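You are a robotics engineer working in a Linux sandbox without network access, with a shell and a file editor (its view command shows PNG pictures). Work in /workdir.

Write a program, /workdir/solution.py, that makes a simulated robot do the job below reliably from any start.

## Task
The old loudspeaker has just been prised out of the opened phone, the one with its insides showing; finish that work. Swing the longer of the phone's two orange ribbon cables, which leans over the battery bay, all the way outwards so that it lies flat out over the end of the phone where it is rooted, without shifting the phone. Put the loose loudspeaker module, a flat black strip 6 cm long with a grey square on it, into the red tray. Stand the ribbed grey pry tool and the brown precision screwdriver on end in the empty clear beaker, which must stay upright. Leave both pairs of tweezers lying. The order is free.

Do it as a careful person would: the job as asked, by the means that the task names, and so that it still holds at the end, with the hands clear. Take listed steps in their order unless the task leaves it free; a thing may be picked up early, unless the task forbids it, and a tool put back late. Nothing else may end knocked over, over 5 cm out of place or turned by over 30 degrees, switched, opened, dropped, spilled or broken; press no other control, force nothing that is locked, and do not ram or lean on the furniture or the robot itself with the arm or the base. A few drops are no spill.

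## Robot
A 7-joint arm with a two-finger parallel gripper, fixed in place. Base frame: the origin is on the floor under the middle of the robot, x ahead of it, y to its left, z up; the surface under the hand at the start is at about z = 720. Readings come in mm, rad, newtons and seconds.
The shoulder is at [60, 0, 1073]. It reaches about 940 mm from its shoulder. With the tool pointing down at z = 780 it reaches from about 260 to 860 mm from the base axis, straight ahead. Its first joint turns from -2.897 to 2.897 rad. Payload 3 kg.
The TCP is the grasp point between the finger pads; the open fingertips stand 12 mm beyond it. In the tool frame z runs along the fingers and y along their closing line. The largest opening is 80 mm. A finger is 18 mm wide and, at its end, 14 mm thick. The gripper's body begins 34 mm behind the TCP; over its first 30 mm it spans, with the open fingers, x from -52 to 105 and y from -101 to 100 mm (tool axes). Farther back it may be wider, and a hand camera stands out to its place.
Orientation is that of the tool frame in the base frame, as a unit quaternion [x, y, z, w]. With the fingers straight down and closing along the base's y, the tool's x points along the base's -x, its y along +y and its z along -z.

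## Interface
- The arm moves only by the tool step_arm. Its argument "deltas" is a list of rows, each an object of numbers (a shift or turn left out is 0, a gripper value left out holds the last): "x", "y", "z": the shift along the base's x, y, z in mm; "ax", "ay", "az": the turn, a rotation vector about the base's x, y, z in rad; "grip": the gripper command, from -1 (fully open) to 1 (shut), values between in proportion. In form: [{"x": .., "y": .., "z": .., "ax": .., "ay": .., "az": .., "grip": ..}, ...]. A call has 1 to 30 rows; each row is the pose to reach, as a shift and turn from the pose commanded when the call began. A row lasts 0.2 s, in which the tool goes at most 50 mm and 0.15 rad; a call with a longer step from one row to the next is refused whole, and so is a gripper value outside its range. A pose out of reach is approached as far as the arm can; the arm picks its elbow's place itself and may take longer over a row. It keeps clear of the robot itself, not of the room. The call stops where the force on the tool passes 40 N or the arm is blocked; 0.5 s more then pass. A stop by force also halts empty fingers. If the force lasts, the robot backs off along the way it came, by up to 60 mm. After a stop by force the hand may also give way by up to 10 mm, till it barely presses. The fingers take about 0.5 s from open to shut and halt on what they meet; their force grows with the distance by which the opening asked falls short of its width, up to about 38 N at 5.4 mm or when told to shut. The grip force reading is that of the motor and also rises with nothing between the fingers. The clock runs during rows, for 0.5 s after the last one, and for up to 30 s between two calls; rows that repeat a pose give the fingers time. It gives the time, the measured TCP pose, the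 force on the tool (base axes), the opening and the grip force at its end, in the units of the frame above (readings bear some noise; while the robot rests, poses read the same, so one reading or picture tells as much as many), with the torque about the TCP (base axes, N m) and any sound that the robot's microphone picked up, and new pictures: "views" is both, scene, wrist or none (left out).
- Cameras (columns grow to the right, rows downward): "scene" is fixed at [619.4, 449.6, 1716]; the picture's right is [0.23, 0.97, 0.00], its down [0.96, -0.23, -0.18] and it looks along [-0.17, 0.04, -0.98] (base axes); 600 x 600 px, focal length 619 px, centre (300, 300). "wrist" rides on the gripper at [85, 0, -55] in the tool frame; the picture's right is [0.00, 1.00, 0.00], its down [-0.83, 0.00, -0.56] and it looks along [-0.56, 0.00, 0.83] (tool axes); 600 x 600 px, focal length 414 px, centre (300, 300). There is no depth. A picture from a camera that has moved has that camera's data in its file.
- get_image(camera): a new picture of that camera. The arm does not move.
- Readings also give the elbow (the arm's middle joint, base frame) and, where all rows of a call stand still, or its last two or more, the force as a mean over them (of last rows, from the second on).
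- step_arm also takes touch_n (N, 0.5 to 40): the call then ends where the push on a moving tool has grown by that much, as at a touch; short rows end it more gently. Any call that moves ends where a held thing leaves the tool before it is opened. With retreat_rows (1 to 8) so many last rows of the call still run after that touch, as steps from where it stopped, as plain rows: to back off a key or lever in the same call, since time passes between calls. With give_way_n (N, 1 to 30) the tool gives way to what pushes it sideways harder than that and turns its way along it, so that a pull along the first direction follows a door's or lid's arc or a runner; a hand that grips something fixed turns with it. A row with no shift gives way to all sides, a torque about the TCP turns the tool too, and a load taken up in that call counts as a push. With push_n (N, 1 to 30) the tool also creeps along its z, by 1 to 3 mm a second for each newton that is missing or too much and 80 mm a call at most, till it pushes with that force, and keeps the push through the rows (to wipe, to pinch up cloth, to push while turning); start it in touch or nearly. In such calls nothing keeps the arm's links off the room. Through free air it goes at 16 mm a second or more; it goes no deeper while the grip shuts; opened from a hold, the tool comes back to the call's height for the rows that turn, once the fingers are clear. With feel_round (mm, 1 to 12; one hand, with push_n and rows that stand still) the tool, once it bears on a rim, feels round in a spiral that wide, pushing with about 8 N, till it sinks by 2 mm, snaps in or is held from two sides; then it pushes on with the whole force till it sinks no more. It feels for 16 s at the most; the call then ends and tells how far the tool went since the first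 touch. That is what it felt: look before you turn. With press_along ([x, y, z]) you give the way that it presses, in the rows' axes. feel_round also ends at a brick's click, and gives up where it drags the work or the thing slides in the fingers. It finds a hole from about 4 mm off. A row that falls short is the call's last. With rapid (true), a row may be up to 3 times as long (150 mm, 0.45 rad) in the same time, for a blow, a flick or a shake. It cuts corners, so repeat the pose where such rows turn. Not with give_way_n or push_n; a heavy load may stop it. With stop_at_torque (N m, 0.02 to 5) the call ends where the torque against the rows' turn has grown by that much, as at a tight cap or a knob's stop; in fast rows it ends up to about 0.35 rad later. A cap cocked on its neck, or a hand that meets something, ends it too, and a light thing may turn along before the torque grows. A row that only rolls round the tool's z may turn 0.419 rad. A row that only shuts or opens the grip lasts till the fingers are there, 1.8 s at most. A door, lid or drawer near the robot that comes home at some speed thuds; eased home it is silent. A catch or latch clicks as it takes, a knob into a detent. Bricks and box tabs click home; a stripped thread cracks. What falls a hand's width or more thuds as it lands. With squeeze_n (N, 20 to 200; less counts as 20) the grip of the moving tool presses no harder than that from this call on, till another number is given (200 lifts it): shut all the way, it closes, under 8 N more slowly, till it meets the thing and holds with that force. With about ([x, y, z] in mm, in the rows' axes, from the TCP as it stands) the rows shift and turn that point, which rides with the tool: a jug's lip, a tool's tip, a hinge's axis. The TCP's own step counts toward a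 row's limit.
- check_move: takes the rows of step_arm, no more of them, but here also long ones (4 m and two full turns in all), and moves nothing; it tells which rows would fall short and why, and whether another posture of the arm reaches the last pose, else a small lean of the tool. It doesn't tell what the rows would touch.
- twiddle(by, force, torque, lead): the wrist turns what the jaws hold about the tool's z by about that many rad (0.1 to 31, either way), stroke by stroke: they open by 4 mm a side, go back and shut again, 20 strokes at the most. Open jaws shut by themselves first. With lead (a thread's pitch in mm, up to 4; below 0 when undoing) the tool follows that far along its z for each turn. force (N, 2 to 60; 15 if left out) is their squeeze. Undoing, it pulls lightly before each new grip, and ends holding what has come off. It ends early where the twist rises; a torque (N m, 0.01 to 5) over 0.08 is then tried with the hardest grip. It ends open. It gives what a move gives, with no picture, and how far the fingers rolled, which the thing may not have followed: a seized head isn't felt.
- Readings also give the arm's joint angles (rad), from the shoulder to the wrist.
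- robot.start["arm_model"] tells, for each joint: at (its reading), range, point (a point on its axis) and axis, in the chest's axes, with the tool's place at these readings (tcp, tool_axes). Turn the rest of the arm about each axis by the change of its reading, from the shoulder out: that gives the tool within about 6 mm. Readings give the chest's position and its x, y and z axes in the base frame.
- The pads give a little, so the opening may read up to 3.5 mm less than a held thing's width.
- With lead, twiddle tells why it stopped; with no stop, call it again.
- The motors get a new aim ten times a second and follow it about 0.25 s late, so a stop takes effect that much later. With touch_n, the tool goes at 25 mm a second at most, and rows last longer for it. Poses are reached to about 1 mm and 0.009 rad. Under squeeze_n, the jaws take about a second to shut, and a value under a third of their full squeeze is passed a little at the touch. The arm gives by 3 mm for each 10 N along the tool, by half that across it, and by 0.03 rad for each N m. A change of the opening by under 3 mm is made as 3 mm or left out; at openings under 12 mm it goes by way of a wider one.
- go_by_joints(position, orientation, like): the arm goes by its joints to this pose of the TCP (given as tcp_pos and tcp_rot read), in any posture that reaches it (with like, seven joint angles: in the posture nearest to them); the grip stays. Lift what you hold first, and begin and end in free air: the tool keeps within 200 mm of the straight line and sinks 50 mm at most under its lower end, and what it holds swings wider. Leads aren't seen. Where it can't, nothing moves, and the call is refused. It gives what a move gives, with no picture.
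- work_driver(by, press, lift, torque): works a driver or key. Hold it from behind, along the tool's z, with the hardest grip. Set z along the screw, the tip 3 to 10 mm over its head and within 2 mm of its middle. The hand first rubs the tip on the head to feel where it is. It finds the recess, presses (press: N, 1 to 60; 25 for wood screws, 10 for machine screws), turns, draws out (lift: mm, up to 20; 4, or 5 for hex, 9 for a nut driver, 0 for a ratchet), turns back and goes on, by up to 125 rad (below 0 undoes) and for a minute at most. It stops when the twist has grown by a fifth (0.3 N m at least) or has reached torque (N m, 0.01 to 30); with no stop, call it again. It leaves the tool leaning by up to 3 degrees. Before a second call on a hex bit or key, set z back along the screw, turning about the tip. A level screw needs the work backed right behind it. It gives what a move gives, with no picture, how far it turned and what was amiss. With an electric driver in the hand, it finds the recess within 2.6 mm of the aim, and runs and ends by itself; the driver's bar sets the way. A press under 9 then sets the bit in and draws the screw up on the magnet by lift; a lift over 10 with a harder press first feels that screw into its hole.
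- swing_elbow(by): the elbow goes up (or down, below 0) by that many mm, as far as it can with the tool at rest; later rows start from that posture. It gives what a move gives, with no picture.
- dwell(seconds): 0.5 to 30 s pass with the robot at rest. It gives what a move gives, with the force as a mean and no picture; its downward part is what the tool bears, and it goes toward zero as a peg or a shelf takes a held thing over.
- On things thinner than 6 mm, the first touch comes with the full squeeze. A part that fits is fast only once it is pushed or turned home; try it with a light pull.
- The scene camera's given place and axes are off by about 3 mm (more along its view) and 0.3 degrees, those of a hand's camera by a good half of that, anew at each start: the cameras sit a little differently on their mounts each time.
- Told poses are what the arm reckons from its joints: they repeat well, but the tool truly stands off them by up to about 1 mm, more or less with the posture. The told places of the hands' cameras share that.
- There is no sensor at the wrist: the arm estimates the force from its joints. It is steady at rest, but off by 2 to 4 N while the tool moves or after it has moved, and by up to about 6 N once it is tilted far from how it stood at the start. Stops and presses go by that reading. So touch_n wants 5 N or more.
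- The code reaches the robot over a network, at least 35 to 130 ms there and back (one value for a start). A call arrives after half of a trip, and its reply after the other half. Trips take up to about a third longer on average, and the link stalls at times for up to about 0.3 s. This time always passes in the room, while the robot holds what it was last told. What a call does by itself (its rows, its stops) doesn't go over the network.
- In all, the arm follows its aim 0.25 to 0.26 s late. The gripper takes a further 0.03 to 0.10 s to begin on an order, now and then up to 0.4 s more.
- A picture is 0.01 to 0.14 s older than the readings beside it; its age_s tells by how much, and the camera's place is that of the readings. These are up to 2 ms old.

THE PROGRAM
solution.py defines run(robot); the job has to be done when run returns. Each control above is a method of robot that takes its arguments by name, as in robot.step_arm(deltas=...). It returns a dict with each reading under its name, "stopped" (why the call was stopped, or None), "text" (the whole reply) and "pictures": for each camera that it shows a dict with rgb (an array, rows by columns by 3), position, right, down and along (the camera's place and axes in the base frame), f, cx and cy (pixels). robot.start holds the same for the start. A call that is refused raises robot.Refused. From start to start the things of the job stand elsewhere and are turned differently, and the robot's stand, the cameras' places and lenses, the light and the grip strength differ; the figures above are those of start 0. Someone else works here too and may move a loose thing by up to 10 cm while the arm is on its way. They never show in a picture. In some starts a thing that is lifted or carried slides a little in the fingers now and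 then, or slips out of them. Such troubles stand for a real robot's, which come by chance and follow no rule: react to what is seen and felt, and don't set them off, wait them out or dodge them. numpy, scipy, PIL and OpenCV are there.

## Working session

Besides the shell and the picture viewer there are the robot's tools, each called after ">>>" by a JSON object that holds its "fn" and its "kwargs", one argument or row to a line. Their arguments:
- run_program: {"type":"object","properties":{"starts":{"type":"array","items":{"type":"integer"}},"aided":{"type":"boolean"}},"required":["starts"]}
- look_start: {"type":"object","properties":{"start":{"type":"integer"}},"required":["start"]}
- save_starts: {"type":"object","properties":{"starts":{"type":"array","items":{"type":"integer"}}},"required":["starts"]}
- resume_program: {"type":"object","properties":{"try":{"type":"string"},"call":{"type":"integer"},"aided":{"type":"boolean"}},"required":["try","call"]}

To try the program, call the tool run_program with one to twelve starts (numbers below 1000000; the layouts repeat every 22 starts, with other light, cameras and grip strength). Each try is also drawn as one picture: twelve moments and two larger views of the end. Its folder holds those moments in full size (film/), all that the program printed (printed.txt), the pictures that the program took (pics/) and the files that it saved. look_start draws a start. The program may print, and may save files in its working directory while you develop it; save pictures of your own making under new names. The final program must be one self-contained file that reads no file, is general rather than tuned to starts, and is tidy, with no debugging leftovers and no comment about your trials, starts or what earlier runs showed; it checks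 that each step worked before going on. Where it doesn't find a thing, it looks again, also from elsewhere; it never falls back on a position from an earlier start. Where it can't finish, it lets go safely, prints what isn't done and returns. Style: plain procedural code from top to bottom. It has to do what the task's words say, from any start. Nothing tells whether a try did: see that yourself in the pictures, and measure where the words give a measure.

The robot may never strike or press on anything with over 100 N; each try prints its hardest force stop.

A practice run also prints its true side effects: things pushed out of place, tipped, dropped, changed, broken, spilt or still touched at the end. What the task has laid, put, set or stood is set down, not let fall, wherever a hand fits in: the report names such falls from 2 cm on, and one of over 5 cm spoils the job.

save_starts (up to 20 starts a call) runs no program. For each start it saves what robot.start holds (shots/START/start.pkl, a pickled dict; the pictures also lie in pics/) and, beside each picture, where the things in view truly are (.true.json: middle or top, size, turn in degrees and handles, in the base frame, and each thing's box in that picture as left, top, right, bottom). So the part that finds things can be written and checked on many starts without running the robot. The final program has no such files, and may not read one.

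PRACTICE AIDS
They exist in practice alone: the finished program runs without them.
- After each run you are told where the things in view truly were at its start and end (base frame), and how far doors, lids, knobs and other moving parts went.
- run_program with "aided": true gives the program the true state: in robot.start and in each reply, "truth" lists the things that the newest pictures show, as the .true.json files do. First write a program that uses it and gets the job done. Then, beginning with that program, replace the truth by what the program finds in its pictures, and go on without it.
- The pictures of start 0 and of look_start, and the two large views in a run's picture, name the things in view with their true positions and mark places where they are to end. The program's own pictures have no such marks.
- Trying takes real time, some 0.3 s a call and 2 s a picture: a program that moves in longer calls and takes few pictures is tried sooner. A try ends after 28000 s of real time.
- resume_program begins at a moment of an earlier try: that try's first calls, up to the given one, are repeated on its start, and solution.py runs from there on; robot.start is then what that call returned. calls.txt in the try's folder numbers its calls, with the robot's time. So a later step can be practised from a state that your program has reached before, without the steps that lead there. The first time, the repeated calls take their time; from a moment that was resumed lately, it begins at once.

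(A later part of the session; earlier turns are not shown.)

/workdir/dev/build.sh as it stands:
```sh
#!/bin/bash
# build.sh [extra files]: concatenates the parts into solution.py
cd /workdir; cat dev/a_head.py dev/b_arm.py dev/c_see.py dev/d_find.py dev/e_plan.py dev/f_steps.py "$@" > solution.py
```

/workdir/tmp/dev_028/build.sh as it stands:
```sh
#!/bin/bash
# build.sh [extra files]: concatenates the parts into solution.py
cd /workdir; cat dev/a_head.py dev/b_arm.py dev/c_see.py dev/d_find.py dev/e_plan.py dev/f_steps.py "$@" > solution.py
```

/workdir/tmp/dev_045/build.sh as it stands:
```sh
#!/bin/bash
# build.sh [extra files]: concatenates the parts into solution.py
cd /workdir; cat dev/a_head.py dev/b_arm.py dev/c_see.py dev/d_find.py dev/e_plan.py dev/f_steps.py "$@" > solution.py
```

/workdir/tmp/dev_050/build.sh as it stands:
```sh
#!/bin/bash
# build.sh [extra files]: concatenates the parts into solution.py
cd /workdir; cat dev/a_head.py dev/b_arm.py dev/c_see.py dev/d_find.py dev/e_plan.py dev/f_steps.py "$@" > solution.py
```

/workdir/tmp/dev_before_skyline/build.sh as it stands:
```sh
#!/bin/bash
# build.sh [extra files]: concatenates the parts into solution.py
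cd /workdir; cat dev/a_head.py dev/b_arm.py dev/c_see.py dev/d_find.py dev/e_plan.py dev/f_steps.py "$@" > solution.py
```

```bash
cd /workdir && dev/build.sh && wc -l solution.py && awk 'length>120' solution.py | wc -l && python -m pyflakes solution.py; python -c "import ast;ast.parse(open('/workdir/solution.py').read())" && diff tmp/solution_050.py solution.py
```

```text
1342 solution.py
0
53,54c53,54
< DRIVER.middle, DRIVER.width, DRIVER.holds, DRIVER.top = 7.0, 10.0, (-39, -35, -30, -24, -10, 5, 18), -34
< PRY.middle, PRY.width, PRY.holds, PRY.top = 4.5, 9.0, (-54, -46, -34, -24, -14, -5, 3, 10, 20), -45
---
> DRIVER.middle, DRIVER.width, DRIVER.holds, DRIVER.top = 7.0, 10.0, (-39, -35, -30, -24, -10, 5, 18, 31), -34
> PRY.middle, PRY.width, PRY.holds, PRY.top = 4.5, 9.0, (-54, -70, -46, -34, -24, -14, -5, 3, 10, 20, 46), -45
596a597,605
> def blade_shows(view, thing):
>     """Up to 1: how clearly a line, however thin, runs on where the pry tool's blade should be."""
>     u, v = np.meshgrid(np.arange(60, 72.0), np.arange(-6, 6.1, 0.5))
>     layers = sample(view, thing.place + np.dstack([u, v, 0 * u + PRY.middle]) @ turn(UP * thing.heading).T)
>     cut = np.median(layers[..., :3], 1) * EMPHASIS
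>     contrast = np.linalg.norm(cut[7:-7] - (cut[0] + cut[-1]) / 2, axis=1).max()
>     return min(contrast / 0.4, 1.0) if (layers[..., 3] > 0.99).all() else 0.5
> 
> 
603,607c612,615
<         both_ways = [refine(view, shape, guess)]
<         if shape is PRY:
<             both_ways.append(refine(view, shape, SimpleNamespace(place=guess.place - 23 * level(guess.heading),
<                                                                  heading=guess.heading + np.pi)))
<         thing = max(both_ways, key=lambda thing: thing.score)
---
>         thing = refine(view, shape, guess)
>         if shape is PRY:                          # but for the blade, its two ends look alike
>             turned = SimpleNamespace(place=guess.place - 23 * level(guess.heading), heading=guess.heading + np.pi)
>             thing = max(thing, refine(view, shape, turned), key=lambda way: way.score * (4 + blade_shows(view, way)))
975c983
<             cost = 0.4 * (shape.middle - bite)
---
>             cost = 0.4 * (shape.middle - bite) + 0.3 * max(0, abs(hold + 12) - 42)        # the ends are a last resort
977c985
<                 cost += 3 * abs(forwards - 0.76) + 0.05 * (hold - shape.holds[0])
---
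>                 cost += 3 * abs(forwards - 0.76) + 0.05 * abs(hold - shape.holds[0])
1038c1046,1049
<     """A pose that lays the held loudspeaker on the tray's floor, best one that is reached low over the rim."""
---
>     """A pose that lays the held loudspeaker on the tray's floor.
> 
>     Best is one that is reached low over the rim, and in which the wrist dips over nothing but the open bench.
>     """
1049,1050c1060,1063
<             options.append(SimpleNamespace(poses=[(np.array([*place[:2], spot[2] - lowest]), tilted)], place=spot,
<                                            opening=grasp.width + 12, cost=cost + 10 * tilt))
---
>             pose = np.array([*place[:2], spot[2] - lowest]), tilted
>             wrist = pose[0] + WRIST @ tilted.T
>             dip = ((CEILING + 45 - wrist[:, 2]) * (distance_on(job.brink, wrist) < 35)).max()
>             options.append(SimpleNamespace(poses=[pose], opening=grasp.width + 12, cost=cost + 10 * tilt + 0.08 * dip))
python3.13: No module named pyflakes
```

```bash
cd /workdir && sed -n 1,460p solution.py
```

```text
"""Finishes the phone job: ribbon cable out flat, loudspeaker into the tray, two tools into the beaker.

Lengths are in mm and angles in rad, in the robot's base frame unless a comment says otherwise.
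"""
from itertools import product
from types import SimpleNamespace

import cv2
import numpy as np
from scipy import fft, ndimage, optimize
from scipy.spatial.transform import Rotation

UP = np.array([0.0, 0.0, 1.0])
ALL_ROUND = np.arange(24) * np.pi / 12
TABLE = 720.0
CEILING = TABLE + 175.0                           # the things around the work stay under this
CAMERA_AT = np.array([85.0, 0.0, -55.0])          # hand camera, tool frame
CAMERA_ALONG = np.array([-0.563, 0.0, 0.826])
PAD_FACE = (9.0, 9.2, -5.9)                       # the side of a pad that this camera sees: its back, tip and root

BEAKER_RADIUS, BEAKER_FOOT, BEAKER_HEIGHT, BEAKER_FLOOR = 39.5, 36.0, 115.0, 4.0
TRAY_HEIGHT, TRAY_FLOOR = 50.0, 3.0
BULKY_HEIGHT = 60.0

# Colours are log brightness, redness and blueness, each relative to the table's wood.
BLACK, GREY, STEEL = (-0.95, -0.11, 0.39), (-0.15, -0.1, 0.35), (-0.12, -0.16, 0.42)
GREEN, COPPER, RED = (-1.0, -0.3, 0.33), (-0.65, 0.23, 0.1), (-0.95, 0.75, 0.33)
BRONZE, BRASS, DULL_BROWN = (-0.42, 0.01, 0.11), (-0.75, 0.04, -0.03), (-0.62, -0.03, 0.22)
EMPHASIS = np.array([1.0, 2.0, 2.0])
TINT = np.array([0.0, 0.03, -0.09])               # of what is seen through the beaker's wall

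# Each thing as seen from above: the height of its outline over the table, the map scale for a search,
# the least match that counts, and its patches (from and to along it, from and to across it, colour).
PHONE = SimpleNamespace(name="opened phone", height=5.0, scale=3.0, least=0.45, patches=[
    (-75, 75, -36.5, 36.5, BLACK), (-37, 48, -33, 35, GREY), (-21, 36, 9, 14, BLACK), (10, 47, -28, -20, COPPER),
    (-61, -42, -6, 22, GREY), (-61, -54, -31, -9, GREY), (53, 68, -25, -7, GREY), (50, 72, 0, 22, GREEN)])
TRAY = SimpleNamespace(name="red tray", height=TRAY_HEIGHT, scale=4.0, least=0.75, patches=[
    (-120, 120, -95, 95, RED)])
SPEAKER = SimpleNamespace(name="loudspeaker", height=3.0, scale=2.0, least=0.6, patches=[
    (-29.5, 0, -10.5, 10.5, BLACK), (0, 21, -10.5, 10.5, BLACK), (21, 29.5, -8, 6, BLACK), (-24, -6, -8.5, 6.5, GREY)])
DRIVER = SimpleNamespace(name="screwdriver", height=6.5, scale=2.0, least=0.3, patches=[
    (-54, -13, -5, 5, BRONZE), (-13, 10, -6.2, 6.2, BRONZE), (10, 30, -6.2, 6.2, BRONZE), (30, 38, -4, 4, BRONZE),
    (38, 58.5, -0.9, 0.9, BRONZE), (-58.5, -52, -7.5, 7.5, BRASS), (-50, -43, -5, 5, (-1.1, -0.09, 0.33))])
PRY = SimpleNamespace(name="pry tool", height=4.5, scale=2.0, least=0.35, patches=[
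    (-80, -63, -4.5, 4.5, DULL_BROWN), (-63, -28, -4.5, 4.5, STEEL), (-28, 6, -4.5, 4.5, STEEL),
    (6, 40, -4.5, 4.5, STEEL), (40, 58, -3.8, 3.8, DULL_BROWN), (58, 78, -2, 2, (-0.25, -0.05, 0.27))])
BEAKER = SimpleNamespace(name="beaker", least=0.5)
TOOLS = (DRIVER, PRY)

# How each loose thing is held: the height of its middle, and the places along it with the width there.
# The tools can be stood up only from a place behind the last figure.
SPEAKER.middle, SPEAKER.width, SPEAKER.holds = 1.5, 21.0, (0, -7, 7, -14, 14, -20, -24)
DRIVER.middle, DRIVER.width, DRIVER.holds, DRIVER.top = 7.0, 10.0, (-39, -35, -30, -24, -10, 5, 18, 31), -34
PRY.middle, PRY.width, PRY.holds, PRY.top = 4.5, 9.0, (-54, -70, -46, -34, -24, -14, -5, 3, 10, 20, 46), -45

HINGE = np.array([49.1, 26.7, 7.0])               # root of the long cable: along and across the phone, and up
BENCH = 480.0                                     # half the side of the square that the scene camera is searched in
NOTHING = SimpleNamespace(corner=np.zeros(2), scale=1.0, field=np.full((1, 1), 999.0))      # an empty chart


# ---------------------------------------------------------------- geometry and the arm

def check(condition, trouble):
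    if not condition:
        raise RuntimeError(trouble)


def doubt(job, condition, place, trouble):
    """A check by a sign that may be faint or hidden; it yields once the thing has been found there again."""
    earlier = job.doubted.setdefault(trouble, [])
    if not condition and all(np.linalg.norm(place - other) > 6 for other in earlier):
        earlier.append(place)
        raise RuntimeError(trouble)


def turn(vector):
    return Rotation.from_rotvec(vector).as_matrix()


def turn_between(start, end):
    return Rotation.from_matrix(end @ np.swapaxes(start, -1, -2)).as_rotvec()


def level(angle):
    return np.array([np.cos(angle), np.sin(angle), 0.0])


def bearing(vector):
    return np.arctan2(vector[1], vector[0])


def hand_axes(heading, lean=0.0, roll=0.0):
    """Tool axes with the camera looking towards heading; lean swings the fingers that way, roll to the left."""
    ahead = level(heading)
    left = np.cross(UP, ahead)
    return turn(ahead * roll) @ turn(-left * lean) @ np.column_stack([-ahead, left, -UP])


def forward(job, joints):
    """For rows of joint angles: the TCP, the tool axes, and each joint's point and axis."""
    model = job.model
    rotation = np.tile(np.eye(3), (len(joints), 1, 1))
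    shift = np.tile(job.chest, (len(joints), 1))
    points, axes = [], []
    for j in range(7):
        points.append(rotation @ model["point"][j] + shift)
        axes.append(rotation @ model["axis"][j])
        step = turn(axes[j] * (joints[:, j:j + 1] - model["at"][j]))
        rotation = step @ rotation
        shift = np.einsum("nij,nj->ni", step, shift - points[j]) + points[j]
    return (rotation @ model["tcp"] + shift, rotation @ model["tool_axes"].T,
            np.stack(points, 1), np.stack(axes, 1))


def postures(job, places, frames):
    """Elbow-up joint angles for rows of poses, and which poses they reach with room to spare."""
    low, high = job.model["range"][:, 0] + 0.12, job.model["range"][:, 1] - 0.12
    low[3] = 0.56
    wrists = places - 207 * frames[:, :, 2] - job.shoulder
    swing = np.arctan2(wrists[:, 1], wrists[:, 0])
    roll = swing - np.arctan2(-frames[:, 0, 1], frames[:, 1, 1])
    middle = (low[6] + high[6]) / 2
    joints = np.tile([0.0, 0.7, 0.0, 1.5, 0.0, 1.0, 0.0], (len(places), 1))
    joints[:, 0], joints[:, 6] = swing, (roll - middle + np.pi) % (2 * np.pi) - np.pi + middle
    freedom = np.tile([1.0, 1.0, 0.2, 1.0, 1.0, 1.0, 1.0], (len(places), 1))
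    weight = freedom
    for _ in range(40):
        tcp, tool, points, axes = forward(job, joints)
        error = np.hstack([(places - tcp) / 300, turn_between(tool, frames)])
        jacobian = np.concatenate([np.cross(axes, tcp[:, None] - points) / 300, axes], 2) * weight[:, :, None]
        normal = np.swapaxes(jacobian, 1, 2) @ jacobian + 0.002 * np.eye(6)
        step = weight * (jacobian @ np.linalg.solve(normal, error[:, :, None]))[:, :, 0]
        wanted = joints + step / np.maximum(1, np.abs(step).max(1, keepdims=True) / 0.3)
        joints = np.clip(wanted, low, high)
        weight = np.where(joints == wanted, freedom, 0.05)
    return joints, np.abs(error).max(1) < 0.003


def note(job, reply):
    job.reply = reply
    job.place = np.array(reply["tcp_pos"], float)
    job.frame = Rotation.from_quat(reply["tcp_rot"]).as_matrix()
    job.joints = np.array(reply["joint angles"], float)
    job.opening = reply["opening"]


def rows_for(job, poses, opening=None):
    rows = []
    for place, frame in poses:
        values = [*(place - job.place), *turn_between(job.frame, frame)]
        rows.append(dict(zip(("x", "y", "z", "ax", "ay", "az"), map(float, values))))
        if opening is not None:
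            rows[-1]["grip"] = float(1 - opening / 40)
    return rows


def follow(job, poses, opening=None, **options):
    """Runs the tool through closely spaced poses; False if it was stopped on the way."""
    for first in range(0, len(poses), 30):
        note(job, job.robot.step_arm(deltas=rows_for(job, poses[first:first + 30], opening), **options))
        check(job.opening > job.width - 4, "it slipped out of the fingers")
        if job.reply["stopped"]:
            return False
    return True


def grip(job, opening):
    note(job, job.robot.step_arm(deltas=[{"grip": float(1 - opening / 40)}] * 2))


def path(stations, pace):
    """Poses along straight lines through the stations, the first left out, at most pace apart."""
    poses = []
    for start, end in zip(stations, stations[1:]):
        shift, twist = end[0] - start[0], turn_between(start[1], end[1])
        count = int(max(1, np.ceil(np.linalg.norm(shift) / pace), np.ceil(np.linalg.norm(twist) / 0.11)))
        poses += [(start[0] + shift * k / count, turn(twist * k / count) @ start[1]) for k in range(1, count + 1)]
    return poses


def is_at(job, place, frame):
    return np.linalg.norm(job.place - place) < 3 and np.linalg.norm(turn_between(job.frame, frame)) < 0.04


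def move(job, place, frame=None, pace=30.0, **options):
    """Goes straight to a pose; True if it got there."""
    frame = job.frame if frame is None else frame
    return follow(job, path([(job.place, job.frame), (place, frame)], pace), **options) and is_at(job, place, frame)


def raised(job, place, frame):
    """The place, lifted till the hand and what it holds are over the ceiling."""
    points = place + np.vstack([hand_shape(job.opening), WRIST, job.load]) @ frame.T
    return place + UP * max(0.0, CEILING - points[:, 2].min())


def skimming(job, places, frames, thinning=1):
    """The places, each at the least height at which the hand and its load clear what stands on the table.

    Someone may have moved the beaker, so it gets a wide berth, except by parts that are drawing away from it.
    """
    own = np.vstack([hand_shape(job.opening), WRIST, job.load])[::thinning]
    now = job.place + own @ job.frame.T - job.beaker.place
    berth = np.where(now[:, 2] < BEAKER_HEIGHT, np.linalg.norm(now[:, :2], axis=1) - BEAKER_RADIUS - 2, 99).clip(1, 70)
    points = places[..., None, :] + own @ np.swapaxes(frames, -1, -2)
    beaker = np.linalg.norm((points - job.beaker.place)[..., :2], axis=-1) < BEAKER_RADIUS + berth
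    bulky = distance_on(job.bulky, points) < 20
    unproven = np.linalg.norm((points - job.origin[0])[..., :2], axis=-1) > 170
    rim = np.abs(outside(TRAY, job.tray, points) - 8) < 24
    skyline = np.select([beaker & bool(job.stood) | bulky & unproven, beaker, bulky, rim & (own[:, 2] < -33), rim],
                        [CEILING - TABLE, BEAKER_HEIGHT + 20, 88, TRAY_HEIGHT + 12, TRAY_HEIGHT + 5], 30)
    return places + UP * (TABLE + skyline - points[..., 2]).max(-1)[..., None]


def dogleg(job, place, goal, corner, early, shares):
    """Places and frames on a way with its corner at share one half, by when a part of the hand's turn is done."""
    frames = forward(job, job.joints + np.outer(np.interp(shares, (0, 0.5, 1), (0, early, 1)), goal - job.joints))[1]
    first, second = np.minimum(2 * shares, 1)[:, None], np.maximum(2 * shares - 1, 0)[:, None]
    return job.place + first * (corner - job.place) + second * (place - corner), frames


def risk(job, places, frames):
    """The harm that a fall of the held thing would do, summed over a way: least if short, low and over bare wood."""
    middles = places + frames @ job.load.mean(0)
    heights = middles[..., 2] - TABLE
    below = sample(job.scene, middles - heights[..., None] * UP, blur(is_clutter(job.scene.layers), 12))
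    brink = np.clip(1 - distance_on(job.brink, middles) / (50 + 0.4 * heights), 0, 2)
    harm = 1 + (heights / 40) ** 2 + below * (12 + 0.2 * heights) + 30 * brink
    turns = np.linalg.norm(turn_between(frames[:-1], frames[1:]), axis=1) / 0.11
    rows = np.maximum(np.linalg.norm(np.diff(places, axis=1), axis=2) / 24, turns)
    return (rows * np.maximum(harm[:, 1:], harm[:, :-1])).sum(1)


def carrying_route(job, place, frame, goal):
    """Poses of the least risky way to carry the held thing to above a pose."""
    corners = grid((job.place + place) / 2, 250, 50.0).reshape(-1, 1, 3)
    options = []
    for early in (0, 0.5, 1):
        places, frames = dogleg(job, place, goal, corners, early, np.linspace(0, 1, 25))
        turns = np.linalg.norm(turn_between(frames[:-1], frames[1:]), axis=1).reshape(2, -1).sum(1) / 0.11
        for k in risk(job, skimming(job, places, frames, thinning=11), frames).argsort()[:10]:
            way = skimming(job, places[k], frames)
            joints, reached = postures(job, way, frames)
            leaps = np.abs(np.diff(joints, axis=0)).max() > 2
            cost = risk(job, way[None], frames)[0] + 80 * (~reached).sum() + 4 * strain(job, joints).sum() + 200 * leaps
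            lengths = np.linalg.norm(np.diff(way[::12, :2], axis=0), axis=1) / 24
            counts = np.ceil(np.maximum(lengths, turns) + 0.01).cumsum()
            options.append((cost, corners[k], early, np.interp(np.arange(counts[1] + 1), (0, *counts), (0, 0.5, 1))))
    places, frames = dogleg(job, place, goal, *min(options, key=lambda option: option[0])[1:])
    frames[0], frames[-1] = job.frame, frame
    places[:, 2] = ndimage.maximum_filter1d(skimming(job, places, frames)[:, 2], 3)
    places[-1, 2] = max(places[-1, 2], place[2])
    return list(zip(places, frames))


def route(job, place, frame):
    """Poses from above the hand to above a pose, and the joint angles at the end."""
    goal = postures(job, (place if job.width else raised(job, place, frame))[None], frame[None])[0][0]
    if job.width:
        return carrying_route(job, place, frame, goal), goal
    count = int(np.abs(goal - job.joints).max() / 0.2) + 2
    between = list(zip(*forward(job, np.linspace(job.joints, goal, count))[:2]))[1:-1]
    return [(raised(job, *pose), pose[1]) for pose in [(job.place, job.frame), *between, (place, frame)]], goal


def sidestep(job, place):
    """Where joints at their ends keep the hand from rising to a place, it rises further out or in, and turned."""
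    check(not job.reply["stopped"], "the hand is caught")
    outward = level(bearing(place - job.shoulder))
    for shift, spin in product((60, -60, 120, 180), (0, 0.7, -0.7)):
        way = path([(job.place, job.frame), (place + shift * outward, turn(UP * spin) @ job.frame)], 30.0)
        if "every row is in reach" in job.robot.check_move(deltas=rows_for(job, way))["text"]:
            follow(job, way)
            if job.place[2] > place[2] - 20:
                return
    raise RuntimeError("the hand could not rise")


def travel(job, place, frame, opening=None):
    """Goes up, over the bench and gently down to a pose."""
    way, goal = route(job, place, frame)
    if way[0][0][2] > job.place[2] + 2:
        move(job, *way[0])
        if job.place[2] < way[0][0][2] - 20:
            sidestep(job, way[0][0])
            way, goal = route(job, place, frame)
    follow(job, path([(job.place, job.frame), *way[1:]], 38.0), opening)
    if not is_at(job, *way[-1]) or (not job.width and np.abs(job.joints - goal).max() > 0.7):
        move(job, raised(job, job.place, job.frame) + 35 * UP)
        note(job, job.robot.go_by_joints(position=(raised(job, place, frame) + 35 * UP).tolist(), like=goal.tolist(),
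                                         orientation=Rotation.from_matrix(frame).as_quat().tolist()))
        move(job, *way[-1])
    if not is_at(job, place, frame):
        check(move(job, place, frame, pace=5.0, touch_n=12), "the hand did not get to its place")


def lower(job, place, beyond):
    """Lowers the hand gently to a place and a little beyond; how far over the place it came to rest."""
    if move(job, place + 7 * UP, pace=5.0, touch_n=9):
        move(job, place - beyond * UP, pace=1.0, touch_n=5)
    return job.place[2] - place[2]


def block(x, y, z, spacing):
    """Points on the faces of a box."""
    ticks = [np.linspace(a, b, int(np.ceil(abs(b - a) / spacing)) + 1) for a, b in (x, y, z)]
    grid = np.stack(np.meshgrid(*ticks, indexing="ij"), -1)
    inside = np.zeros(grid.shape[:3], bool)
    inside[1:-1, 1:-1, 1:-1] = True
    return grid[~inside]


HAND_BODY = np.vstack([
    block((-23, 23), (-103, 103), (-52, -34), 6), block((-31, 31), (-103, 103), (-110, -66), 15),
    block((-53, -32), (-17, 17), (-84, -47), 7), block((74, 104), (-14, 14), (-84, -55), 8),
    block((30, 74), (-6, 6), (-98, -76), 12), block((-70, 45), (-85, 50), (-160, -114), 25)])
WRIST = block((-105, 105), (-105, 105), (-207, -207), 53)
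PAD = block((-9, 9), (0, 0), (-8, 12), 1.0)
FINGER = np.vstack([block((-9, 9), (0, 14), (-8, 12), 4.7), block((-10, 10), (8, 20), (-17, -12), 5),
                    block((-10.5, 10.5), (12, 26), (-33, -22), 5.5)])


def hand_shape(opening):
    finger = FINGER + [0, opening / 2, 0]
    return np.vstack([finger, finger * [1, -1, 1], HAND_BODY])


def look_from(job, target, height, facing):
    """A hand pose from which the camera sees the target from above, or slantwise if it is to face a given way."""
    outward = bearing(target - job.shoulder)
    places, frames, costs = [], [], []
    for heading, lean, slant, spread in product(outward + np.arange(-1.8, 3.3, 0.3), (-0.3, 0, 0.3),
                                                (0.1, 0.3, 0.5, 0.7), (0, 0.3)):
        frame = turn(np.cross(level(outward), UP) * spread) @ hand_axes(heading, lean)
        sight = (level(heading) * np.sin(slant) - UP * np.cos(slant)) @ frame
        aside = np.linalg.norm(sight - CAMERA_ALONG)
        if aside < 0.36 and sight @ np.cross(CAMERA_ALONG, [0, 1, 0]) < 0.05:
            places.append(raised(job, target - frame @ (sight * height / np.cos(slant) + CAMERA_AT), frame))
            frames.append(frame)
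            fault = slant if facing is None else 3 * (0.7 - slant + np.linalg.norm(level(heading) - level(facing)))
            costs.append(fault + aside + 0.3 * spread)
    joints, reached = postures(job, np.array(places), np.array(frames))
    costs = np.array(costs) + 0.12 * np.abs(joints - job.joints).max(1) + 9 * ~reached
    return (places[costs.argmin()], frames[costs.argmin()]) if reached.any() else None


# ---------------------------------------------------------------- pictures

def project(view, points):
    """Columns and rows at which the view shows points."""
    offset = points - view.position
    depth = np.maximum(offset @ view.along, 1e-3)
    return (view.cx - 0.5 + view.f * (offset @ view.right) / depth,
            view.cy - 0.5 + view.f * (offset @ view.down) / depth)


def blur(image, sigma):
    return cv2.GaussianBlur(image.astype(np.float32), (0, 0), sigma)


def read_picture(job, picture, camera):
    """A picture as colours relative to the wood, with a fourth layer that is 0 where the hand is in the way."""
    view = SimpleNamespace(camera=camera, **{key: np.asarray(picture[key], float)
                                             for key in ("position", "right", "down", "along", "f", "cx", "cy")})
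    logs = np.log(picture["rgb"].astype(np.float32) + 12)
    colours = np.dstack([logs[..., 1], logs[..., 0] - logs[..., 1], logs[..., 2] - logs[..., 1]])
    light, red, blue = np.moveaxis(blur(colours, 1.2), 2, 0)
    wood = (light > 4.2) & (red > -0.08) & (red < 0.33) & (blue > -0.75) & (blue < -0.17)
    colours -= np.median(colours[wood], 0) if wood.sum() > 2000 else np.float32([5.2, 0.12, -0.38])
    small = cv2.resize(np.dstack([colours[..., 0] * wood, wood]).astype(np.float32), None, fx=0.2, fy=0.2,
                       interpolation=cv2.INTER_AREA)
    small = blur(small, 7)
    colours[..., 0] -= cv2.resize(small[..., 0] / (small[..., 1] + 0.01), wood.shape[::-1])
    free = np.ones(wood.shape, np.uint8)
    if camera == "wrist":
        view.position = job.place + job.frame @ job.camera_at
        finger = FINGER + [0, job.opening / 2, 0]
        for part in (finger, finger * [1, -1, 1], job.load):
            if len(part):
                outline = np.clip(np.column_stack(project(view, job.place + part @ job.frame.T)), -3000, 3000)
                cv2.fillConvexPoly(free, cv2.convexHull(outline.astype(np.int32)), 0)
        free = cv2.erode(free, np.ones((25, 25), np.uint8))
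    view.layers = np.dstack([colours * free[..., None], free]).astype(np.float32)
    return view


def take(job, camera):
    return read_picture(job, job.robot.get_image(camera=camera)["pictures"][camera], camera)


def sample(view, points, layers=None):
    """The view's layers at a table of points."""
    columns, rows = (np.clip(values, -9, 9999).astype(np.float32) for values in project(view, points))
    return cv2.remap(view.layers if layers is None else layers, columns, rows, cv2.INTER_LINEAR)


def camera_place(job, picture):
    """Where exactly the hand camera sits in the tool frame, judged by the edges of the black pads."""
    view = read_picture(job, picture, "wrist")
    light = blur(np.log(picture["rgb"].mean(2) + 12), 1.0)
    errors = np.array(list(product(np.arange(-7, 7.1, 0.5), repeat=3)))
    shades = []
    for margin in (0.6, -0.6):
        back, tip, root = PAD_FACE[0] + margin, PAD_FACE[1] + margin, PAD_FACE[2] - margin
        rim = np.vstack([np.linspace((9, back, -3), (9, back, 9), 12), np.linspace((9, 1, tip), (9, 8, tip), 6),
                         np.linspace((9, 4, root), (9, 8, root), 4)]) + [0, job.opening / 2, 0]
        rim = np.vstack([rim, rim * [1, -1, 1]])
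        shades.append(sample(view, job.place + (rim - errors[:, None]) @ job.frame.T, light))
    scores = np.minimum(shades[0] - shades[1], 0.8).mean(1)
    return job.camera_at + errors[scores > 0.96 * scores.max()].mean(0)


def grid(centre, half, scale):
    """A square table of points on the table, its rows along y and its columns along x."""
    ticks = np.arange(-round(half / scale), round(half / scale) + 1) * scale
    x, y = np.meshgrid(centre[0] + ticks, centre[1] + ticks)
    return np.dstack([x, y, np.full(x.shape, TABLE)])


def is_red(layers):
    return (layers[..., 1] > 0.3) & (layers[..., 2] > 0.1)


def is_clutter(layers):
    """Where something other than wood shows; glare and light shadows count as wood."""
    light, red, blue = layers[..., 0], layers[..., 1], layers[..., 2]
    return (light < -0.55) | (np.abs(red) > 0.2) | (blue < -0.35) | (blue > 0.22 + np.clip(light, 0, 0.12))


def outline(shape):
    """From and to along the shape, from and to across it."""
    bounds = np.array([patch[:4] for patch in shape.patches], float)
    return bounds[:, 0].min(), bounds[:, 1].max(), bounds[:, 2].min(), bounds[:, 3].max()


def stencil(view, shape, u, v, scale):
    """At a table of the shape's own coordinates: how it looks on wood, the weight and the number of the part."""
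    margin = 1.5 * shape.scale + 2.5
    paint, weight = np.zeros(u.shape + (3,)), np.zeros(u.shape)
    start, end = outline(shape)[:2]
    parts = np.select([u < start, u > end], [0, 1], 2 + (u > 0) + 2 * (v > 0))
    for number, (u0, u1, v0, v1, colour) in enumerate(shape.patches):
        along, across = np.minimum(u - u0, u1 - u), np.minimum(v - v0, v1 - v)
        cover = np.clip(along / scale + 0.5, 0, 1) * np.clip(across / scale + 0.5, 0, 1)
        paint += cover[..., None] * (colour - paint)
        weight = np.maximum(weight, np.clip((np.minimum(along, across) + margin) / scale, 0, 1))
        parts[cover >= 0.5] = 6 + number
    softness = 0.7 * (view.position[2] - TABLE) / view.f
    return blur(paint * EMPHASIS, max(0.3, softness / scale)), weight.astype(np.float32), parts


def colours_at(view, shape, points):
    """The colours that a shape is matched with at a table of points, and how well each is seen."""
    layers = sample(view, points + UP * shape.height)
    if shape is TRAY:
        foot = sample(view, points + UP * 0.4 * shape.height)
        colours = (is_red(layers) & (is_red(foot) | (foot[..., 3] < 0.5)))[..., None] * RED
    else:
        colours = np.clip(layers[..., :3], [-1.3, -0.35, -0.2], [0.15, 0.3, 0.5])
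        if shape is not PHONE:                    # the tray's floor counts as wood
```

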